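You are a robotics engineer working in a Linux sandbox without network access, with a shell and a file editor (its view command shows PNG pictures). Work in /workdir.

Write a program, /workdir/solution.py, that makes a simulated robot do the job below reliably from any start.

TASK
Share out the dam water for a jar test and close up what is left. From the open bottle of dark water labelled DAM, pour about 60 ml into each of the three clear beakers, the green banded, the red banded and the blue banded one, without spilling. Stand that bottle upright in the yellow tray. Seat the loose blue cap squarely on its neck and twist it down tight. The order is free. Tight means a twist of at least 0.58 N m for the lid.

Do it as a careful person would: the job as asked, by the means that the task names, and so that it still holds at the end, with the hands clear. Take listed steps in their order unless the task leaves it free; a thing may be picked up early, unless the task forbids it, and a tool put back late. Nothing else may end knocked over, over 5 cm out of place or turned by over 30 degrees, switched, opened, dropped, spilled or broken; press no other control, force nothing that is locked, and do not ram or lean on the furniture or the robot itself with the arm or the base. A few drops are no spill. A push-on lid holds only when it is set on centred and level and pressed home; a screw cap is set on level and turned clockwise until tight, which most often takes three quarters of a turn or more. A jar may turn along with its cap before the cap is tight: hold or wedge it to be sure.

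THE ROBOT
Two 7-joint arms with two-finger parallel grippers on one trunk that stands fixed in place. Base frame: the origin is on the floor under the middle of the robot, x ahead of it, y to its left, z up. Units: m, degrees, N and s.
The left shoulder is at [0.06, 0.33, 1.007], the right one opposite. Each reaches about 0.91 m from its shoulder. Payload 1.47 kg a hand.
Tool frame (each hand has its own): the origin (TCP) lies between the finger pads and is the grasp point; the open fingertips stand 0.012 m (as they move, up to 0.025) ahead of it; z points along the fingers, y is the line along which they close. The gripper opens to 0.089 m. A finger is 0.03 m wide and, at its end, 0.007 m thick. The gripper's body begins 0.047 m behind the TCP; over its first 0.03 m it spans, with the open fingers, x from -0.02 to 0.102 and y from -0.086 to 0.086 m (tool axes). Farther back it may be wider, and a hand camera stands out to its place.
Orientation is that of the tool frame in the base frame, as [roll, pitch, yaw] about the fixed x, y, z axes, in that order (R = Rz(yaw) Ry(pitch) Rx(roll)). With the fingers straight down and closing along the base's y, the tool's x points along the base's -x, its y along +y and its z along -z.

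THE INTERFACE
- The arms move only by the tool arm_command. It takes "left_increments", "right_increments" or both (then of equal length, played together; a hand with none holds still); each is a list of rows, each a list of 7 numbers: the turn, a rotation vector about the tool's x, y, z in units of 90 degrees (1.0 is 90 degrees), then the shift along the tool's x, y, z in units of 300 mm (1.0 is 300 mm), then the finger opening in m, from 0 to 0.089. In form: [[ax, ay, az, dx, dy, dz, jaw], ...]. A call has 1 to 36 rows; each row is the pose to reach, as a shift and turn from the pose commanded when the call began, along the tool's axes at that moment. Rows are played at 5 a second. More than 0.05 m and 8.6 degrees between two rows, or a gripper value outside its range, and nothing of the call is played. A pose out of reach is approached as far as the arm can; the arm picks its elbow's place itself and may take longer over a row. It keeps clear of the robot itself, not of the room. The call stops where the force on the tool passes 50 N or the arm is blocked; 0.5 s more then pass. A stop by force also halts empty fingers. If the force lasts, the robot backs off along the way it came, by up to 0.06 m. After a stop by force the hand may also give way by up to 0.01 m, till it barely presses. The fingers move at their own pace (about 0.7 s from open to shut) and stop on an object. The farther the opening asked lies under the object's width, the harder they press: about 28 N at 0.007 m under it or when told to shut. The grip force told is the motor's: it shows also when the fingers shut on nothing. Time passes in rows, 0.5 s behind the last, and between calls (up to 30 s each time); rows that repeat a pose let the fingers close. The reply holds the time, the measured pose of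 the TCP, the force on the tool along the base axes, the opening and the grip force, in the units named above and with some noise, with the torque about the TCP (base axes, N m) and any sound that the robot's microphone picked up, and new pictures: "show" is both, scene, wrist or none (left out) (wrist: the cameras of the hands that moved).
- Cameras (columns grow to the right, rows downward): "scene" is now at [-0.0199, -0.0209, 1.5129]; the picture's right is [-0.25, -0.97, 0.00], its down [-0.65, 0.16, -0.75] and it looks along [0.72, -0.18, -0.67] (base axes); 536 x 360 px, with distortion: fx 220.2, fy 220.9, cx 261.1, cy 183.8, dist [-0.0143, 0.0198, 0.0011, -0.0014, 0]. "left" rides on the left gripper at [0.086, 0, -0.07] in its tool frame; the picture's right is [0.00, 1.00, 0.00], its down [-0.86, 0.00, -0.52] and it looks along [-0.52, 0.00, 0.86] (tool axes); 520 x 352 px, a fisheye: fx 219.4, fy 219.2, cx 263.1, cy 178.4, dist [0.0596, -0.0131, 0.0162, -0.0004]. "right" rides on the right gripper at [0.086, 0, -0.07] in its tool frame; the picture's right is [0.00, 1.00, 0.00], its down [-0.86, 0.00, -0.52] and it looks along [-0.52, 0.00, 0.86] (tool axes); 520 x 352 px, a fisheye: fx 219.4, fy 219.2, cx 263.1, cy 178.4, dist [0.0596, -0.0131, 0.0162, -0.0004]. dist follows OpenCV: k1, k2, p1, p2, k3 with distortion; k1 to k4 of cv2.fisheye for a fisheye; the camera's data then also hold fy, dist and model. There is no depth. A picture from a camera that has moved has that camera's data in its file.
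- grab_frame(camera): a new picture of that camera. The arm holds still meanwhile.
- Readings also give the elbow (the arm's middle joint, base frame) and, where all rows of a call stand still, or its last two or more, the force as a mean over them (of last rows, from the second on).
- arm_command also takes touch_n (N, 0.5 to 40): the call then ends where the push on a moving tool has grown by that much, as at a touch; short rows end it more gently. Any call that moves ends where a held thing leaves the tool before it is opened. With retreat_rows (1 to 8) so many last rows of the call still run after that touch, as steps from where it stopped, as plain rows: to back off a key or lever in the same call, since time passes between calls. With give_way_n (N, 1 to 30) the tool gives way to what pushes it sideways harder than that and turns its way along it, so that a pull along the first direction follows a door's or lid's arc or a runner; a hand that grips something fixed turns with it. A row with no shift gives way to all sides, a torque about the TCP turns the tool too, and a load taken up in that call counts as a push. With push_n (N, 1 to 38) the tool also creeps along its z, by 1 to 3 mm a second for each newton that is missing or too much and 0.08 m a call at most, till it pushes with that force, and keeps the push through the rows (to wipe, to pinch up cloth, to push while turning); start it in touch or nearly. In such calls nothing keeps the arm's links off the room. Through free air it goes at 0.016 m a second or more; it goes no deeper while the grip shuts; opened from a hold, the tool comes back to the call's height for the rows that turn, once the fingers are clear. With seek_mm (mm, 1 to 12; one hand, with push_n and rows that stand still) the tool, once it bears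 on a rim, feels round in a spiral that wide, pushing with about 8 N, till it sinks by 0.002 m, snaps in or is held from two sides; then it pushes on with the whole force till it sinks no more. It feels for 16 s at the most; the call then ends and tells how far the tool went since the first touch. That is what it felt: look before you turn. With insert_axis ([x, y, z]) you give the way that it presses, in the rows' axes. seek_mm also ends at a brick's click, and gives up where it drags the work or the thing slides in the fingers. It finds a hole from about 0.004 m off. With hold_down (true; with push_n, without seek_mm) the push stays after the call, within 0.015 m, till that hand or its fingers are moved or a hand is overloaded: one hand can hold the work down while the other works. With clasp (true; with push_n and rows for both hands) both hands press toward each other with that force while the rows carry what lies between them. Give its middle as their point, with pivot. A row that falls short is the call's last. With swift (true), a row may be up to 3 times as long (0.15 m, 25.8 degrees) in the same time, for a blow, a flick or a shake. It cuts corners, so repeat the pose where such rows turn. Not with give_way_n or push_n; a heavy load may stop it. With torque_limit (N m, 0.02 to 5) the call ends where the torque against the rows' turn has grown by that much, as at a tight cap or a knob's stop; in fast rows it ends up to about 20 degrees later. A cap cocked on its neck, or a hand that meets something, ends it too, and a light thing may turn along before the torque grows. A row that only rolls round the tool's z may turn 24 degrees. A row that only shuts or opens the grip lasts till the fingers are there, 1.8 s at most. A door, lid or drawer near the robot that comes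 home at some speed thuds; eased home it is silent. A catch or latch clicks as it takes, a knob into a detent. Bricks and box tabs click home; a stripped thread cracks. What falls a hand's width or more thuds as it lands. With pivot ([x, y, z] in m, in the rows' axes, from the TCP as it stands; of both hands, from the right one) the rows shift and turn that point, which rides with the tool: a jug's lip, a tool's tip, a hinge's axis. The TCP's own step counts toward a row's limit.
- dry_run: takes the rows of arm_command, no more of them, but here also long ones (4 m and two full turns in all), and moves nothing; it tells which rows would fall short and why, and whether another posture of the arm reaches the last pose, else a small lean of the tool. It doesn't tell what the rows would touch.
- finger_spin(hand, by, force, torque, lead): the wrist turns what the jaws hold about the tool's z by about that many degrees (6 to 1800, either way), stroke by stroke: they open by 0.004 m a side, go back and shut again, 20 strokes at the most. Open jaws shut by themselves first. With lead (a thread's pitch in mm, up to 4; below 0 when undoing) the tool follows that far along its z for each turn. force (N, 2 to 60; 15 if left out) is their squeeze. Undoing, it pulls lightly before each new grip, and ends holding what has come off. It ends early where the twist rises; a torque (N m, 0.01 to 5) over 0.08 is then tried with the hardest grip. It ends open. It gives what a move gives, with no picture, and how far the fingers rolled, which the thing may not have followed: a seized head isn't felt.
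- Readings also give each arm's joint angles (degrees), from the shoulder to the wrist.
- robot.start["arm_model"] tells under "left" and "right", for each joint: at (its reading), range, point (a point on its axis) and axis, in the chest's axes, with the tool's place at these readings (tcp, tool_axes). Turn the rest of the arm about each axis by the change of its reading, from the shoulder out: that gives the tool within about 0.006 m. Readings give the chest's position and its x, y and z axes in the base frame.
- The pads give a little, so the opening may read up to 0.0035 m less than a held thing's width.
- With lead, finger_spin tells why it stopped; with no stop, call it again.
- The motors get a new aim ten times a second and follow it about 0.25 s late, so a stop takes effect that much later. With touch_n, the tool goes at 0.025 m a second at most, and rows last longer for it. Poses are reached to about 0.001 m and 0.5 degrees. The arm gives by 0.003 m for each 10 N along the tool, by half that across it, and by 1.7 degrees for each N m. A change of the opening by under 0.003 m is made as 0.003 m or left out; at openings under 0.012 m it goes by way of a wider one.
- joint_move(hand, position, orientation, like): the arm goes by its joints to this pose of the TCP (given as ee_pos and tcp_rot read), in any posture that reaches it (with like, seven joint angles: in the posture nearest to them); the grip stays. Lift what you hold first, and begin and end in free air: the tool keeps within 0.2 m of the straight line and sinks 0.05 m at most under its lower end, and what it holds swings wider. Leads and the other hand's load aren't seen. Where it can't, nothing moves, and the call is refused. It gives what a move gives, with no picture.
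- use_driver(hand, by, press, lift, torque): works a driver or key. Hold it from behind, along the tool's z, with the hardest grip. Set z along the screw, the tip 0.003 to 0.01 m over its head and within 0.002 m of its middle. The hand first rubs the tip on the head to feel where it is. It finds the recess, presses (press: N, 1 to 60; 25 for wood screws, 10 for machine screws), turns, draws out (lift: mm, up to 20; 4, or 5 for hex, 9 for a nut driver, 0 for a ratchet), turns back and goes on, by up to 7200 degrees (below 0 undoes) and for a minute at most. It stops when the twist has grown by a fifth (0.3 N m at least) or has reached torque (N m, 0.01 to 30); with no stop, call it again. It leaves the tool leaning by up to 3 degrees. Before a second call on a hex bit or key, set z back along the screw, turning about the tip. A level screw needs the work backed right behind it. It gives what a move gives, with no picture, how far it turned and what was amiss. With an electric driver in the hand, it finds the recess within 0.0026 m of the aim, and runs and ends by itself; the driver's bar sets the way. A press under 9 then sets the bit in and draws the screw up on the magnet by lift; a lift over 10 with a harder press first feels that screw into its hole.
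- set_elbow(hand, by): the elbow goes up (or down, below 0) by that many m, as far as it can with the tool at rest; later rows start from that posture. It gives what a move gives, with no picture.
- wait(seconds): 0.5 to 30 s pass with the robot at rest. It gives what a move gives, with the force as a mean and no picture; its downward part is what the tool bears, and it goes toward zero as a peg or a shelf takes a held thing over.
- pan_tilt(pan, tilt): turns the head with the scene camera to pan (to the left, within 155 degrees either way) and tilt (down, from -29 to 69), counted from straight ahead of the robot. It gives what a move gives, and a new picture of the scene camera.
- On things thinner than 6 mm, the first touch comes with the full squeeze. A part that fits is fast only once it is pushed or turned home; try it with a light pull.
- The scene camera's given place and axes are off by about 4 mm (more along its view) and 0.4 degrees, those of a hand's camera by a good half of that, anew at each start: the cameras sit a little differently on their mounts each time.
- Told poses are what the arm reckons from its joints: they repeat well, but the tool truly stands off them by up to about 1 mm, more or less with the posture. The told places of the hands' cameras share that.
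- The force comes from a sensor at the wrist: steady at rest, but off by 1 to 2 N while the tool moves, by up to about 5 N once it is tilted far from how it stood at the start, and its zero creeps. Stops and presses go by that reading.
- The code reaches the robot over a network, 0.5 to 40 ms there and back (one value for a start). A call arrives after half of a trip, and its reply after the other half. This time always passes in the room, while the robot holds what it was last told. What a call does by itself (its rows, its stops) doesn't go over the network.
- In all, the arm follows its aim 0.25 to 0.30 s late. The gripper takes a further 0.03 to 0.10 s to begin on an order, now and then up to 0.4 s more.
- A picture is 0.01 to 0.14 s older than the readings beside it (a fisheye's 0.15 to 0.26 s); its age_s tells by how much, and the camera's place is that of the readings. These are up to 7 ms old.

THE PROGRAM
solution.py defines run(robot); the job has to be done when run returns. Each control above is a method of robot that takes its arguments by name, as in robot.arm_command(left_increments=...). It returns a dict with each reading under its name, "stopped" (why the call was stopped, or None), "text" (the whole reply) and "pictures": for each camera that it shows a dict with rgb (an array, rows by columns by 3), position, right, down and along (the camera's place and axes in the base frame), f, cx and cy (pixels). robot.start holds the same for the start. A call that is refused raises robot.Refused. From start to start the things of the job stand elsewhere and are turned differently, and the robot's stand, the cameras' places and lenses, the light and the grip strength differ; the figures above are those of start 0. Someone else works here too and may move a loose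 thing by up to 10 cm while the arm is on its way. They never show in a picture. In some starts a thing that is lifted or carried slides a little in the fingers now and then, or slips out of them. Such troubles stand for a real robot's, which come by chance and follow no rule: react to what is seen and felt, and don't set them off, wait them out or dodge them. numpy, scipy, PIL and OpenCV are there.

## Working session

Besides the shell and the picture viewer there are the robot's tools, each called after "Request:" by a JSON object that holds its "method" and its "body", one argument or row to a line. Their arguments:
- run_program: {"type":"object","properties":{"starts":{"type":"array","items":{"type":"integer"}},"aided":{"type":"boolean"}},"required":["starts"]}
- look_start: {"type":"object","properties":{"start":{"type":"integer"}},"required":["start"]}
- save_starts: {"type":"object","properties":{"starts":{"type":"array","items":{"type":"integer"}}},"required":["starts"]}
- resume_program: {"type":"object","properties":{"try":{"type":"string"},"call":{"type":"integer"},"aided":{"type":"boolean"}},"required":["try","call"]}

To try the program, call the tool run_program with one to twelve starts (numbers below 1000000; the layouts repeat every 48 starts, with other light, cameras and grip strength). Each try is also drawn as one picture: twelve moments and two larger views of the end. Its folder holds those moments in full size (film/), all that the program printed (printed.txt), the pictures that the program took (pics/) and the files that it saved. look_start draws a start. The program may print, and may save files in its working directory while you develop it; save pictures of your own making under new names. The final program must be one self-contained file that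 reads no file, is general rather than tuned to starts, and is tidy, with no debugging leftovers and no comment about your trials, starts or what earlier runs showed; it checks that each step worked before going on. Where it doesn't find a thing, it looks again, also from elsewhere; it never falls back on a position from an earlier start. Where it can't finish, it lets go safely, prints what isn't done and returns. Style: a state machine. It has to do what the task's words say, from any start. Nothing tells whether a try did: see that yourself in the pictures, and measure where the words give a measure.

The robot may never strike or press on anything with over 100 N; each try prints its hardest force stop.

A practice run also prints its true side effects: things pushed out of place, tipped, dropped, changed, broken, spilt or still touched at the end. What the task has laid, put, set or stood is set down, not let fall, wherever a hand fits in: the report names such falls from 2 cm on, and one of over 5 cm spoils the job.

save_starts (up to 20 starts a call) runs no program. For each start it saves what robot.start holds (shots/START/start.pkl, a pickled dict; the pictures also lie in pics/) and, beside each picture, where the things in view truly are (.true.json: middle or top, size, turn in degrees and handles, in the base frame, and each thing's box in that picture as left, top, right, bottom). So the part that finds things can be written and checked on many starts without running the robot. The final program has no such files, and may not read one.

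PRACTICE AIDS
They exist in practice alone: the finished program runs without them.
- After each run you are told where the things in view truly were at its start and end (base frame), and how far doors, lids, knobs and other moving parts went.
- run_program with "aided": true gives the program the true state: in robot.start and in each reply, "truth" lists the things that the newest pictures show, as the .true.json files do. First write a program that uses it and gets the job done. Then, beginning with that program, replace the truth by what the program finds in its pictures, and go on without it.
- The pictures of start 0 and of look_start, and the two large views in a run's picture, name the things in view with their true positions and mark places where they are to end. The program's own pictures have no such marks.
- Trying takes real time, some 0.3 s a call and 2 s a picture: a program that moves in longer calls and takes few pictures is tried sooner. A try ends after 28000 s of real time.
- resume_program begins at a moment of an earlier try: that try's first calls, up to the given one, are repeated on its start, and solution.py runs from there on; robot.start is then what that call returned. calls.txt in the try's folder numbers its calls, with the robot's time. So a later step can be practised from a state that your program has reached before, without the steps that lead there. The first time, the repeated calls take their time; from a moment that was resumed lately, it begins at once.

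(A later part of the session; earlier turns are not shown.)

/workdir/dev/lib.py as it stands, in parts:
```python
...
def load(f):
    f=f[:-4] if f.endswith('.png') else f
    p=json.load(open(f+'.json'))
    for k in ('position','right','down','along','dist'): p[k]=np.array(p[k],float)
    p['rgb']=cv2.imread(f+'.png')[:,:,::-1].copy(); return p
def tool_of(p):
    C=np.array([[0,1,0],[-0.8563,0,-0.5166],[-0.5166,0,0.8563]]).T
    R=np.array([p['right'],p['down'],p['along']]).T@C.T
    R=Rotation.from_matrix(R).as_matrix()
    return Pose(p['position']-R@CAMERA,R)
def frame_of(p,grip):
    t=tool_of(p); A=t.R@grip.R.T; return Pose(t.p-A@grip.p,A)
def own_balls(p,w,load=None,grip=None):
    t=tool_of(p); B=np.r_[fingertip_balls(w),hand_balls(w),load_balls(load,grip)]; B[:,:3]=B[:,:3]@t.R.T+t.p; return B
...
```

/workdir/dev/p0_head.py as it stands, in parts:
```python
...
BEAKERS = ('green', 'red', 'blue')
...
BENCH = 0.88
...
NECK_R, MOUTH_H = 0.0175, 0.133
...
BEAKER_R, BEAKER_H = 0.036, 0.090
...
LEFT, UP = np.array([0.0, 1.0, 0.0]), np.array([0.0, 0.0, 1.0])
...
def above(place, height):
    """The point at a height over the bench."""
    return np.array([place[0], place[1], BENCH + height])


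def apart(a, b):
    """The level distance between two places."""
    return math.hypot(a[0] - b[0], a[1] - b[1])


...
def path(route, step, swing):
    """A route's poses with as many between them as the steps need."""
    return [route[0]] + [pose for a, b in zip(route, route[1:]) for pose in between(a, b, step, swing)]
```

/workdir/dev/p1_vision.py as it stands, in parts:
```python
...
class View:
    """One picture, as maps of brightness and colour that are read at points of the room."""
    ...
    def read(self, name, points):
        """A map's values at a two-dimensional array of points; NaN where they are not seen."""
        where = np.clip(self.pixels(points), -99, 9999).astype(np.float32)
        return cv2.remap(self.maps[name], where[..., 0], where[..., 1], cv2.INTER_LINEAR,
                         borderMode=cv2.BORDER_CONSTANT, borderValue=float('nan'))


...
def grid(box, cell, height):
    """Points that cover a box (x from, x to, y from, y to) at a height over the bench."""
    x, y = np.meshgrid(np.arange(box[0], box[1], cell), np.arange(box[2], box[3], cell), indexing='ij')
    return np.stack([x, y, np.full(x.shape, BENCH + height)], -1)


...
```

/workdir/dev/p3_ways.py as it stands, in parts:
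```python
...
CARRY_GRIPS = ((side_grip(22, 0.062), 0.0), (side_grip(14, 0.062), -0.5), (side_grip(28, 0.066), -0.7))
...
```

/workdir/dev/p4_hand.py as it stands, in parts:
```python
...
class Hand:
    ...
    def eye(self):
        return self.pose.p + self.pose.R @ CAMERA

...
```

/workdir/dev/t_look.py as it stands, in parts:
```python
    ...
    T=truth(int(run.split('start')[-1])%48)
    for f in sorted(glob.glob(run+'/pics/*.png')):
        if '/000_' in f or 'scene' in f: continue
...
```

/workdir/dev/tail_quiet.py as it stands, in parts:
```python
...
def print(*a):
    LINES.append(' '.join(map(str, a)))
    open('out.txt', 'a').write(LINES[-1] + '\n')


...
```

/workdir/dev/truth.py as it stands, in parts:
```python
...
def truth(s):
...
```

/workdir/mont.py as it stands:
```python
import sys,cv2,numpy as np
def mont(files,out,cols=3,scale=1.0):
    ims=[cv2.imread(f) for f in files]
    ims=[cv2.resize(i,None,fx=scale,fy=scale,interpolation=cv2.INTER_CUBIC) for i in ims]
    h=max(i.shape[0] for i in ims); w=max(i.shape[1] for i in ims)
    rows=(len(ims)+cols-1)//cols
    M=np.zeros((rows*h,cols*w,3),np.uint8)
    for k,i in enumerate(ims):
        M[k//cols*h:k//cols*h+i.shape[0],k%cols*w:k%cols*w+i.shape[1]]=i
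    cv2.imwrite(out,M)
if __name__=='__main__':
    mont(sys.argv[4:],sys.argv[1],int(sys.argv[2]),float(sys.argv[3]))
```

View /tmp/end.png

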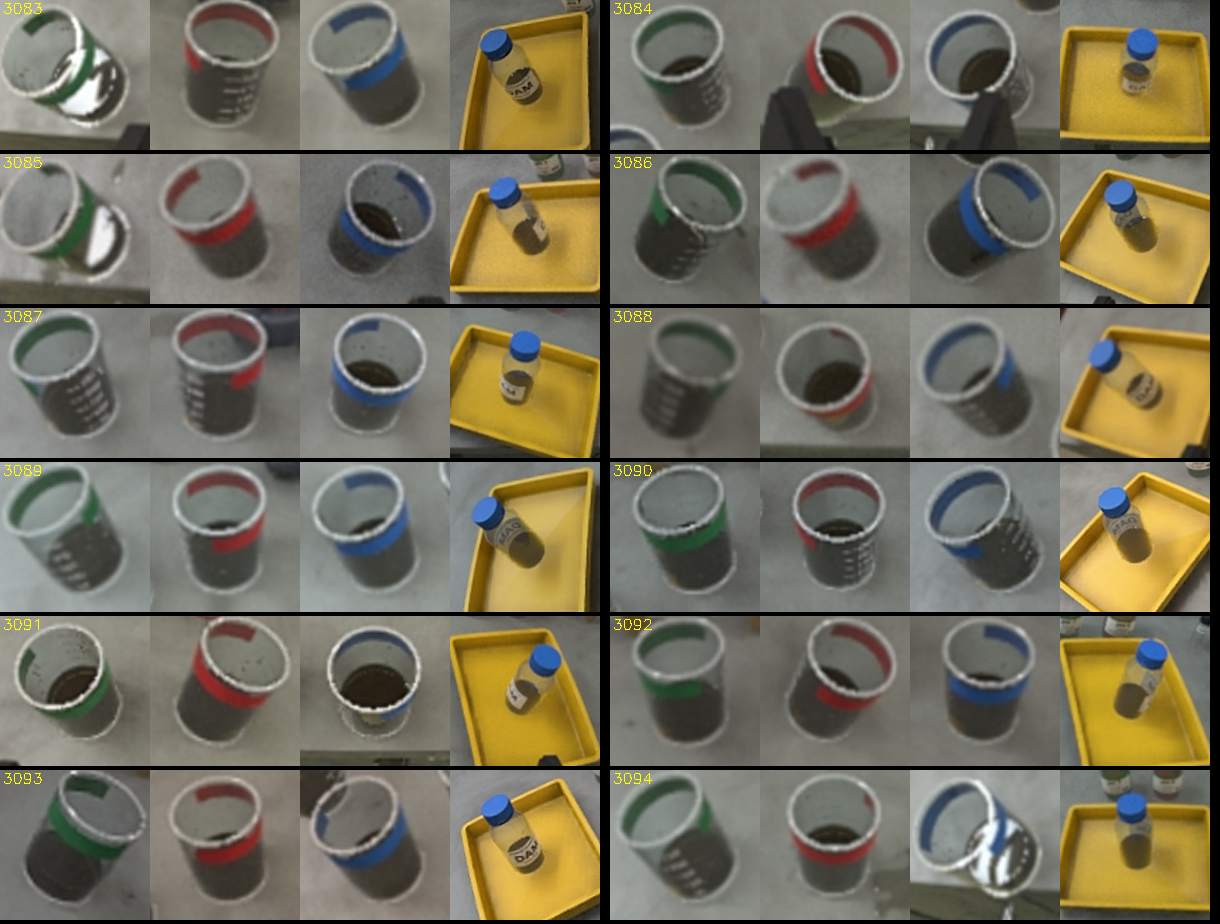

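View /tmp/a.png

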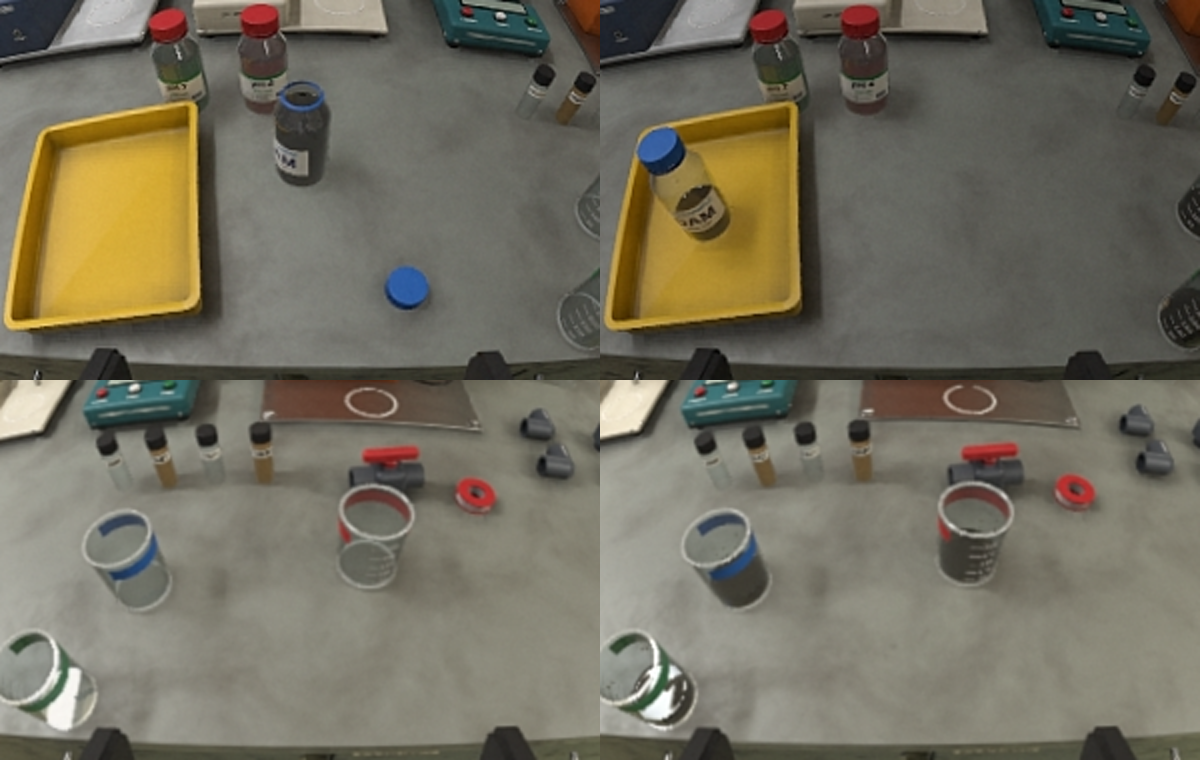

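```bash
cd /workdir/dev; cat > t_wet.py <<'E'
from lib import *
tiles=[]
for run in sys.argv[2:]:
    s=int(run.split('start')[-1]); T=truth(s%48); fs=[f for f in sorted(glob.glob(run+'/pics/*.png')) if '/000_' not in f]
    box=(0.54,0.90,-0.66,0.5); G=grid(box,0.002,0.0); acc=[]
    for a,b in zip(fs[:2],fs[-2:]):
        va,vb=(View(load(f),own_balls(load(f),0.089)) for f in (a,b))
        d=vb.read('light',G)-va.read('light',G); d-=np.nanmedian(d)
        far=np.linalg.norm(G-va.eye,axis=-1)>0.55; d[far]=np.nan
        acc.append(d)
    d=np.where(np.isnan(acc[0]),acc[1],np.where(np.isnan(acc[1]),acc[0],np.where(G[...,1]<0,acc[0],acc[1])))
    im=np.clip(128+np.nan_to_num(d)*400,0,255).astype(np.uint8)[::-1,::-1]; im=cv2.cvtColor(cv2.resize(im,(406,126),interpolation=cv2.INTER_AREA),cv2.COLOR_GRAY2BGR)
    cv2.putText(im,str(s),(2,13),0,.5,(0,255,255)); tiles.append(cv2.copyMakeBorder(im,0,3,0,3,0))
while len(tiles)%3: tiles.append(tiles[0]*0)
cv2.imwrite(sys.argv[1],np.vstack([np.hstack(tiles[k:k+3]) for k in range(0,len(tiles),3)]))
E
python3 t_wet.py /tmp/a.png ../runs/052_start* ../runs/055_start* 2>&1 | tail -3
```

```text
(no output)
```

View /tmp/a.png

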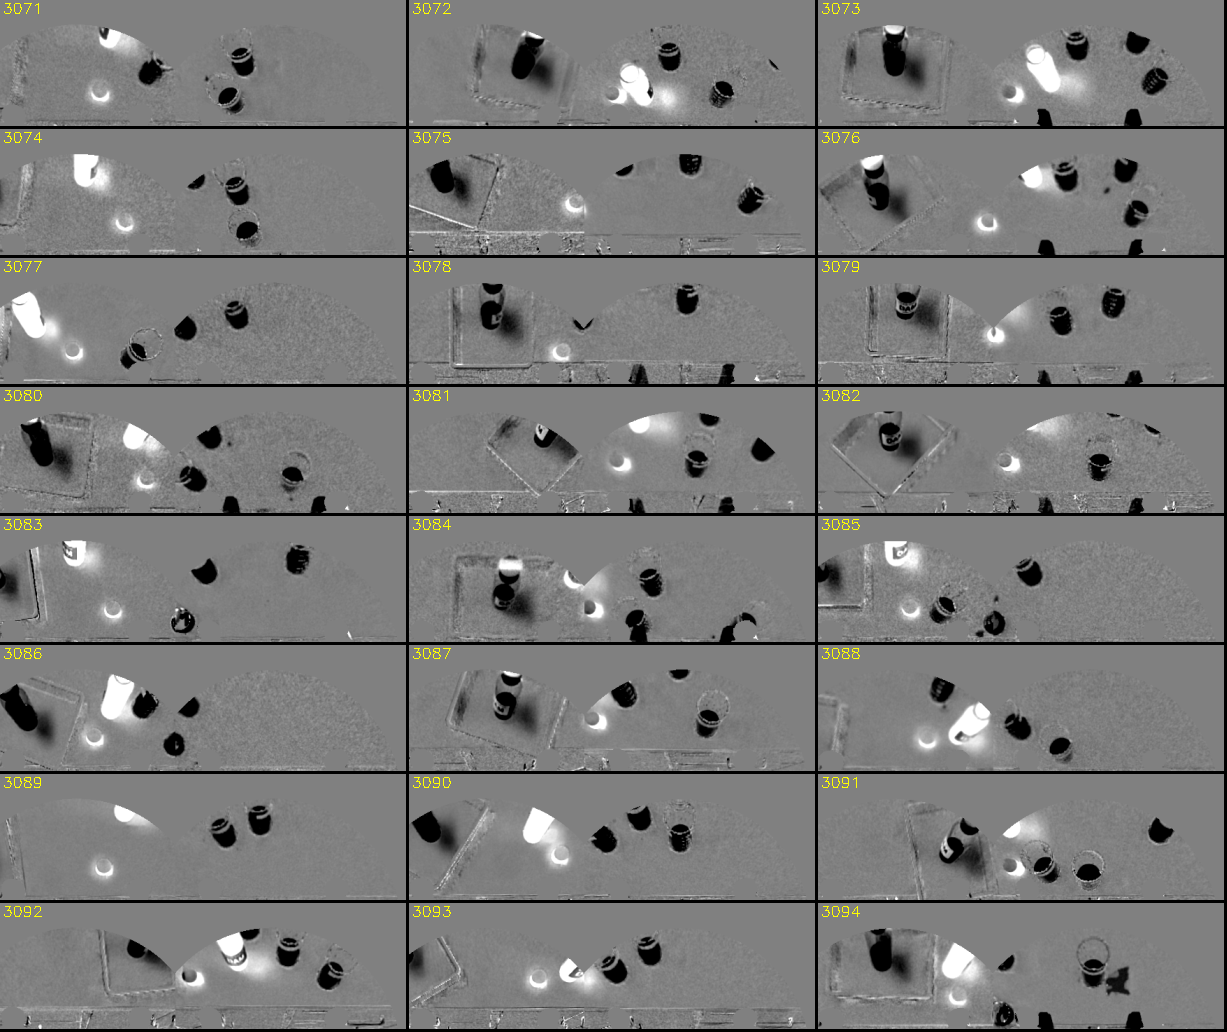

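```bash
cd /workdir/dev; python3 - <<'E'
from lib import *
run='/workdir/runs/055_start3094'; T=truth(3094%48); fs=[]
for f in sorted(glob.glob(run+'/pics/*.png'))[3:40]:
    p=load(f); fr=frame_of(p,CARRY_GRIPS[0][0]); tilt=math.degrees(math.acos(np.clip(fr.R[2,2],-1,1)))
    lip=fr.p+fr.R[:,2]*MOUTH_H
    print(os.path.basename(f),'tilt %.0f'%tilt,'mouth-red',(lip-above(T['red'],0)).round(3))
E
```

```text
004_right.png tilt 13 mouth-red [-0.199  0.008  0.368]
005_left.png tilt 13 mouth-red [-0.2    0.568  0.368]
009_right.png tilt 0 mouth-red [-0.072  0.424  0.282]
012_right.png tilt 0 mouth-red [-0.072  0.425  0.279]
014_right.png tilt 0 mouth-red [-0.045  0.419  0.164]
017_right.png tilt 0 mouth-red [0.025 0.406 0.133]
019_right.png tilt 0 mouth-red [0.024 0.406 0.134]
021_right.png tilt 0 mouth-red [0.025 0.406 0.237]
026_right.png tilt 1 mouth-red [0.061 0.379 0.275]
032_right.png tilt 1 mouth-red [-0.006  0.396  0.281]
038_right.png tilt 13 mouth-red [-0.199  0.009  0.369]
039_left.png tilt 13 mouth-red [-0.201  0.567  0.368]
043_right.png tilt 0 mouth-red [-0.031  0.403  0.281]
046_right.png tilt 0 mouth-red [-0.031  0.403  0.281]
048_right.png tilt 0 mouth-red [-0.003  0.396  0.162]
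051_right.png tilt 0 mouth-red [0.066 0.38  0.134]
053_right.png tilt 0 mouth-red [0.066 0.38  0.134]
055_right.png tilt 0 mouth-red [0.067 0.381 0.238]
062_right.png tilt 30 mouth-red [-0.053 -0.002  0.231]
069_right.png tilt 32 mouth-red [0.026 0.213 0.253]
075_right.png tilt 5 mouth-red [-0.087  0.061  0.253]
081_right.png tilt 5 mouth-red [-0.17   0.116  0.281]
086_right.png tilt 13 mouth-red [-0.198  0.009  0.369]
087_left.png tilt 13 mouth-red [-0.2    0.568  0.368]
091_right.png tilt 0 mouth-red [-0.186  0.099  0.28 ]
094_right.png tilt 0 mouth-red [-0.185  0.097  0.282]
097_right.png tilt 0 mouth-red [-0.157  0.088  0.162]
099_right.png tilt 0 mouth-red [-0.089  0.064  0.134]
101_right.png tilt 0 mouth-red [-0.089  0.065  0.134]
104_right.png tilt 0 mouth-red [-0.088  0.064  0.238]
109_right.png tilt 30 mouth-red [0.04  0.313 0.232]
116_right.png tilt 30 mouth-red [0.003 0.052 0.252]
120_right.png tilt 40 mouth-red [0.002 0.02  0.219]
127_right.png tilt 56 mouth-red [0.001 0.017 0.2  ]
134_right.png tilt 61 mouth-red [0.003 0.014 0.188]
141_right.png tilt 63 mouth-red [0.002 0.014 0.179]
148_right.png tilt 30 mouth-red [0.042 0.309 0.232]
```

```bash
cd /workdir/runs/055_start3094/pics; python3 /workdir/mont.py /tmp/a.png 3 0.8 086_right.png 109_right.png 116_right.png 120_right.png 127_right.png 134_right.png 141_right.png 148_right.png $(ls *right.png | tail -1)
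```

```text
(no output)
```

View /tmp/a.png

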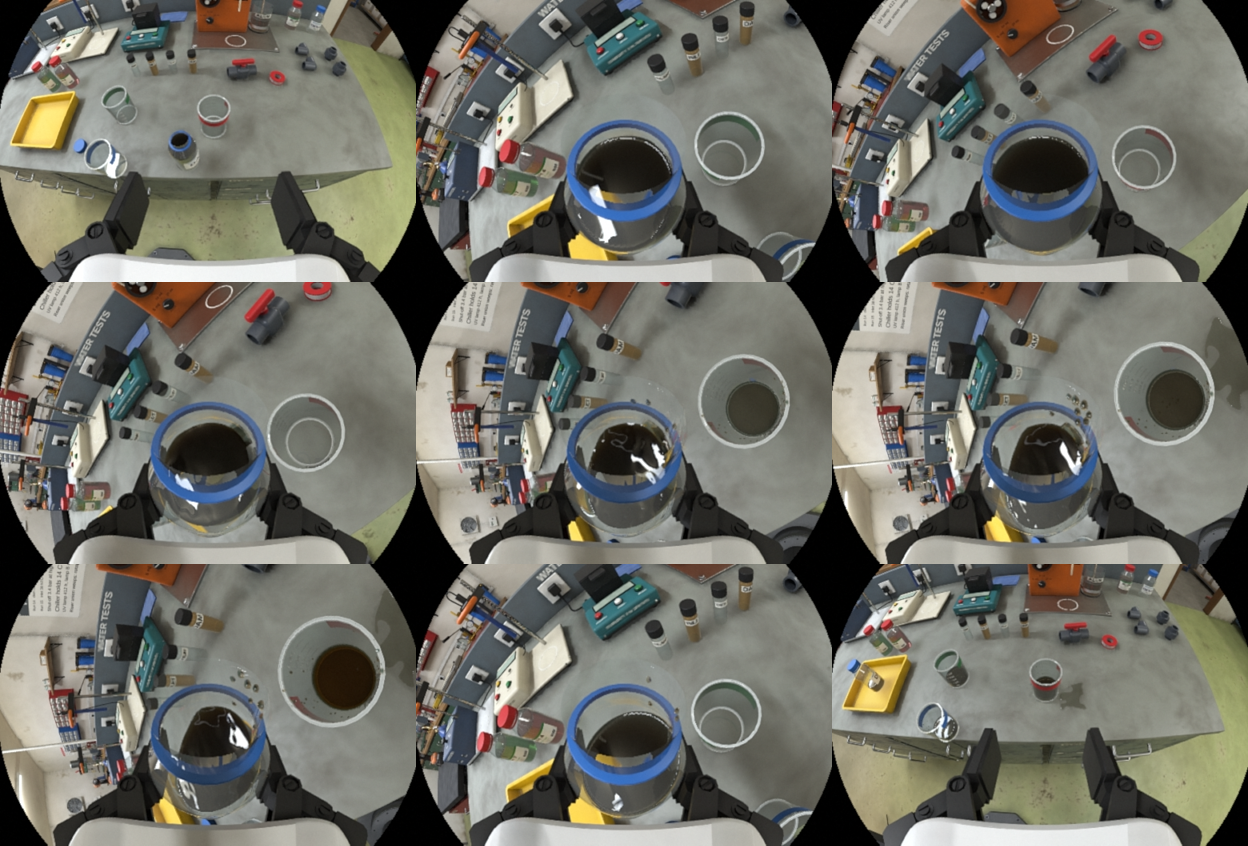

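```bash
cd /workdir/dev; cat > t_drop.py <<'E'
from lib import *
from scipy import ndimage as ni
res=[]
for run in sys.argv[2:]:
    s=int(run.split('start')[-1]); T=truth(s%48); fs=[f for f in sorted(glob.glob(run+'/pics/*.png')) if '/000_' not in f]
    pours={}
    for f in fs:
        j=json.load(open(f[:-4]+'.json'))
        for k in ('position','right','down','along'): j[k]=np.array(j[k])
        fr=frame_of(j,CARRY_GRIPS[0][0]); tilt=math.degrees(math.acos(np.clip(fr.R[2,2],-1,1)))
        if 50<tilt<80 and abs(tool_of(j).R[2,1])>.4:
            ax=fr.R[:,2]; tw=ax*(1,1,0); tw/=np.linalg.norm(tw); dn=np.cross(ax,np.cross(ax,UP)); dn/=np.linalg.norm(dn)
            lip=fr.p+ax*MOUTH_H+dn*NECK_R
            b=min(BEAKERS,key=lambda b:apart(T[b],lip))
            if apart(T[b],lip)<0.03: pours.setdefault(b,[]).append((tilt,tw,lip-above(T[b],BEAKER_H),tool_of(j).R[:,2]))
    A=[View(load(f),own_balls(load(f),0.089)) for f in fs[:2]]; B=[View(load(f),own_balls(load(f),0.089)) for f in fs[-2:]]
    for n,(b,ps) in enumerate(pours.items()):
        tilt,tw,lip,z=ps[min(1,len(ps)-1)]; side=np.cross(UP,tw)
        u,v=np.meshgrid(np.arange(-.11,.111,.002),np.arange(.11,-.111,-.002)); G=above(T[b],0)+u[...,None]*tw+v[...,None]*side
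        ds=[]
        for va,vb in zip(A,B):
            d=vb.read('light',G)-va.read('light',G); d-=np.nanmedian(d) if np.isfinite(d).any() else 0
            for view in (va,vb):
                for name,(r,h) in (*((c,(0.042,.095)) for c in BEAKERS),('bottle',(.04,.14)),('cap',(.03,.02))):
                    if name not in T: continue
                    for hh in np.linspace(0,h,10):
                        Q=G+(view.eye-G)*hh/(view.eye[2]-BENCH); d[np.hypot(Q[...,0]-T[name][0],Q[...,1]-T[name][1])<r]=np.nan
            if np.linalg.norm(above(T[b],0)-va.eye)>0.68: d[:]=np.nan
            ds.append(d)
        ds.sort(key=lambda d:-np.isfinite(d).sum()); d=np.where(np.isnan(ds[0]),ds[1],ds[0])
        res.append((os.path.basename(run),b,n,tilt,lip@tw,lip@side,lip[2],d))
pickle.dump(res,open(sys.argv[1],'wb'))
E
python3 t_drop.py /tmp/d0.pkl ../runs/0{25,26,28,29}_start* 2>/dev/null & python3 t_drop.py /tmp/d1.pkl ../runs/0{50,51,52,55}_start* 2>/dev/null; wait
python3 - <<'E'
import pickle,numpy as np,cv2
from scipy import ndimage as ni
R=pickle.load(open('/tmp/d0.pkl','rb'))+pickle.load(open('/tmp/d1.pkl','rb'))
tiles=[]
for n in range(3):
    X=np.array([r[3:7] for r in R if r[2]==n]); print(n,len(X),'tilt',X[:,0].mean().round(),'along,side,height mm',np.percentile(X[:,1:]*1e3,[5,50,95],axis=0).round().T.tolist())
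out=[]
for r in R:
    d=np.nan_to_num(r[7]); m=ni.uniform_filter(d,2)<-0.13; lab,k=ni.label(m); area=sum(a for a in ni.sum(m,lab,range(1,k+1)) if a>=4)*0.04
    out.append((area,r))
out.sort(key=lambda x:-x[0])
for area,r in out[:40]:
    im=np.clip(128+r[7]*400,0,255); im=np.where(np.isnan(im),190,im).astype(np.uint8); im=cv2.cvtColor(cv2.resize(im,(150,150)),cv2.COLOR_GRAY2BGR)
    cv2.circle(im,(75,75),24,(255,0,0)); cv2.putText(im,'%s %s #%d'%(r[0][:3],r[0][-4:],r[2]),(2,12),0,.42,(0,0,255)); cv2.putText(im,'h%.0f a%.0f'%(r[6]*1e3,r[4]*1e3),(2,146),0,.42,(0,0,255)); tiles.append(cv2.copyMakeBorder(im,0,2,0,2,0))
cv2.imwrite('/tmp/a.png',np.vstack([np.hstack(tiles[k:k+8]) for k in range(0,40,8)]))
E
```

```text
0 95 tilt 63.0 along,side,height mm [[-11.0, -7.0, -4.0], [-4.0, 0.0, 4.0], [50.0, 53.0, 73.0]]
1 95 tilt 69.0 along,side,height mm [[-10.0, -6.0, 1.0], [-6.0, 0.0, 5.0], [45.0, 46.0, 67.0]]
2 95 tilt 74.0 along,side,height mm [[-10.0, -6.0, 1.0], [-6.0, 0.0, 9.0], [37.0, 40.0, 60.0]]
```

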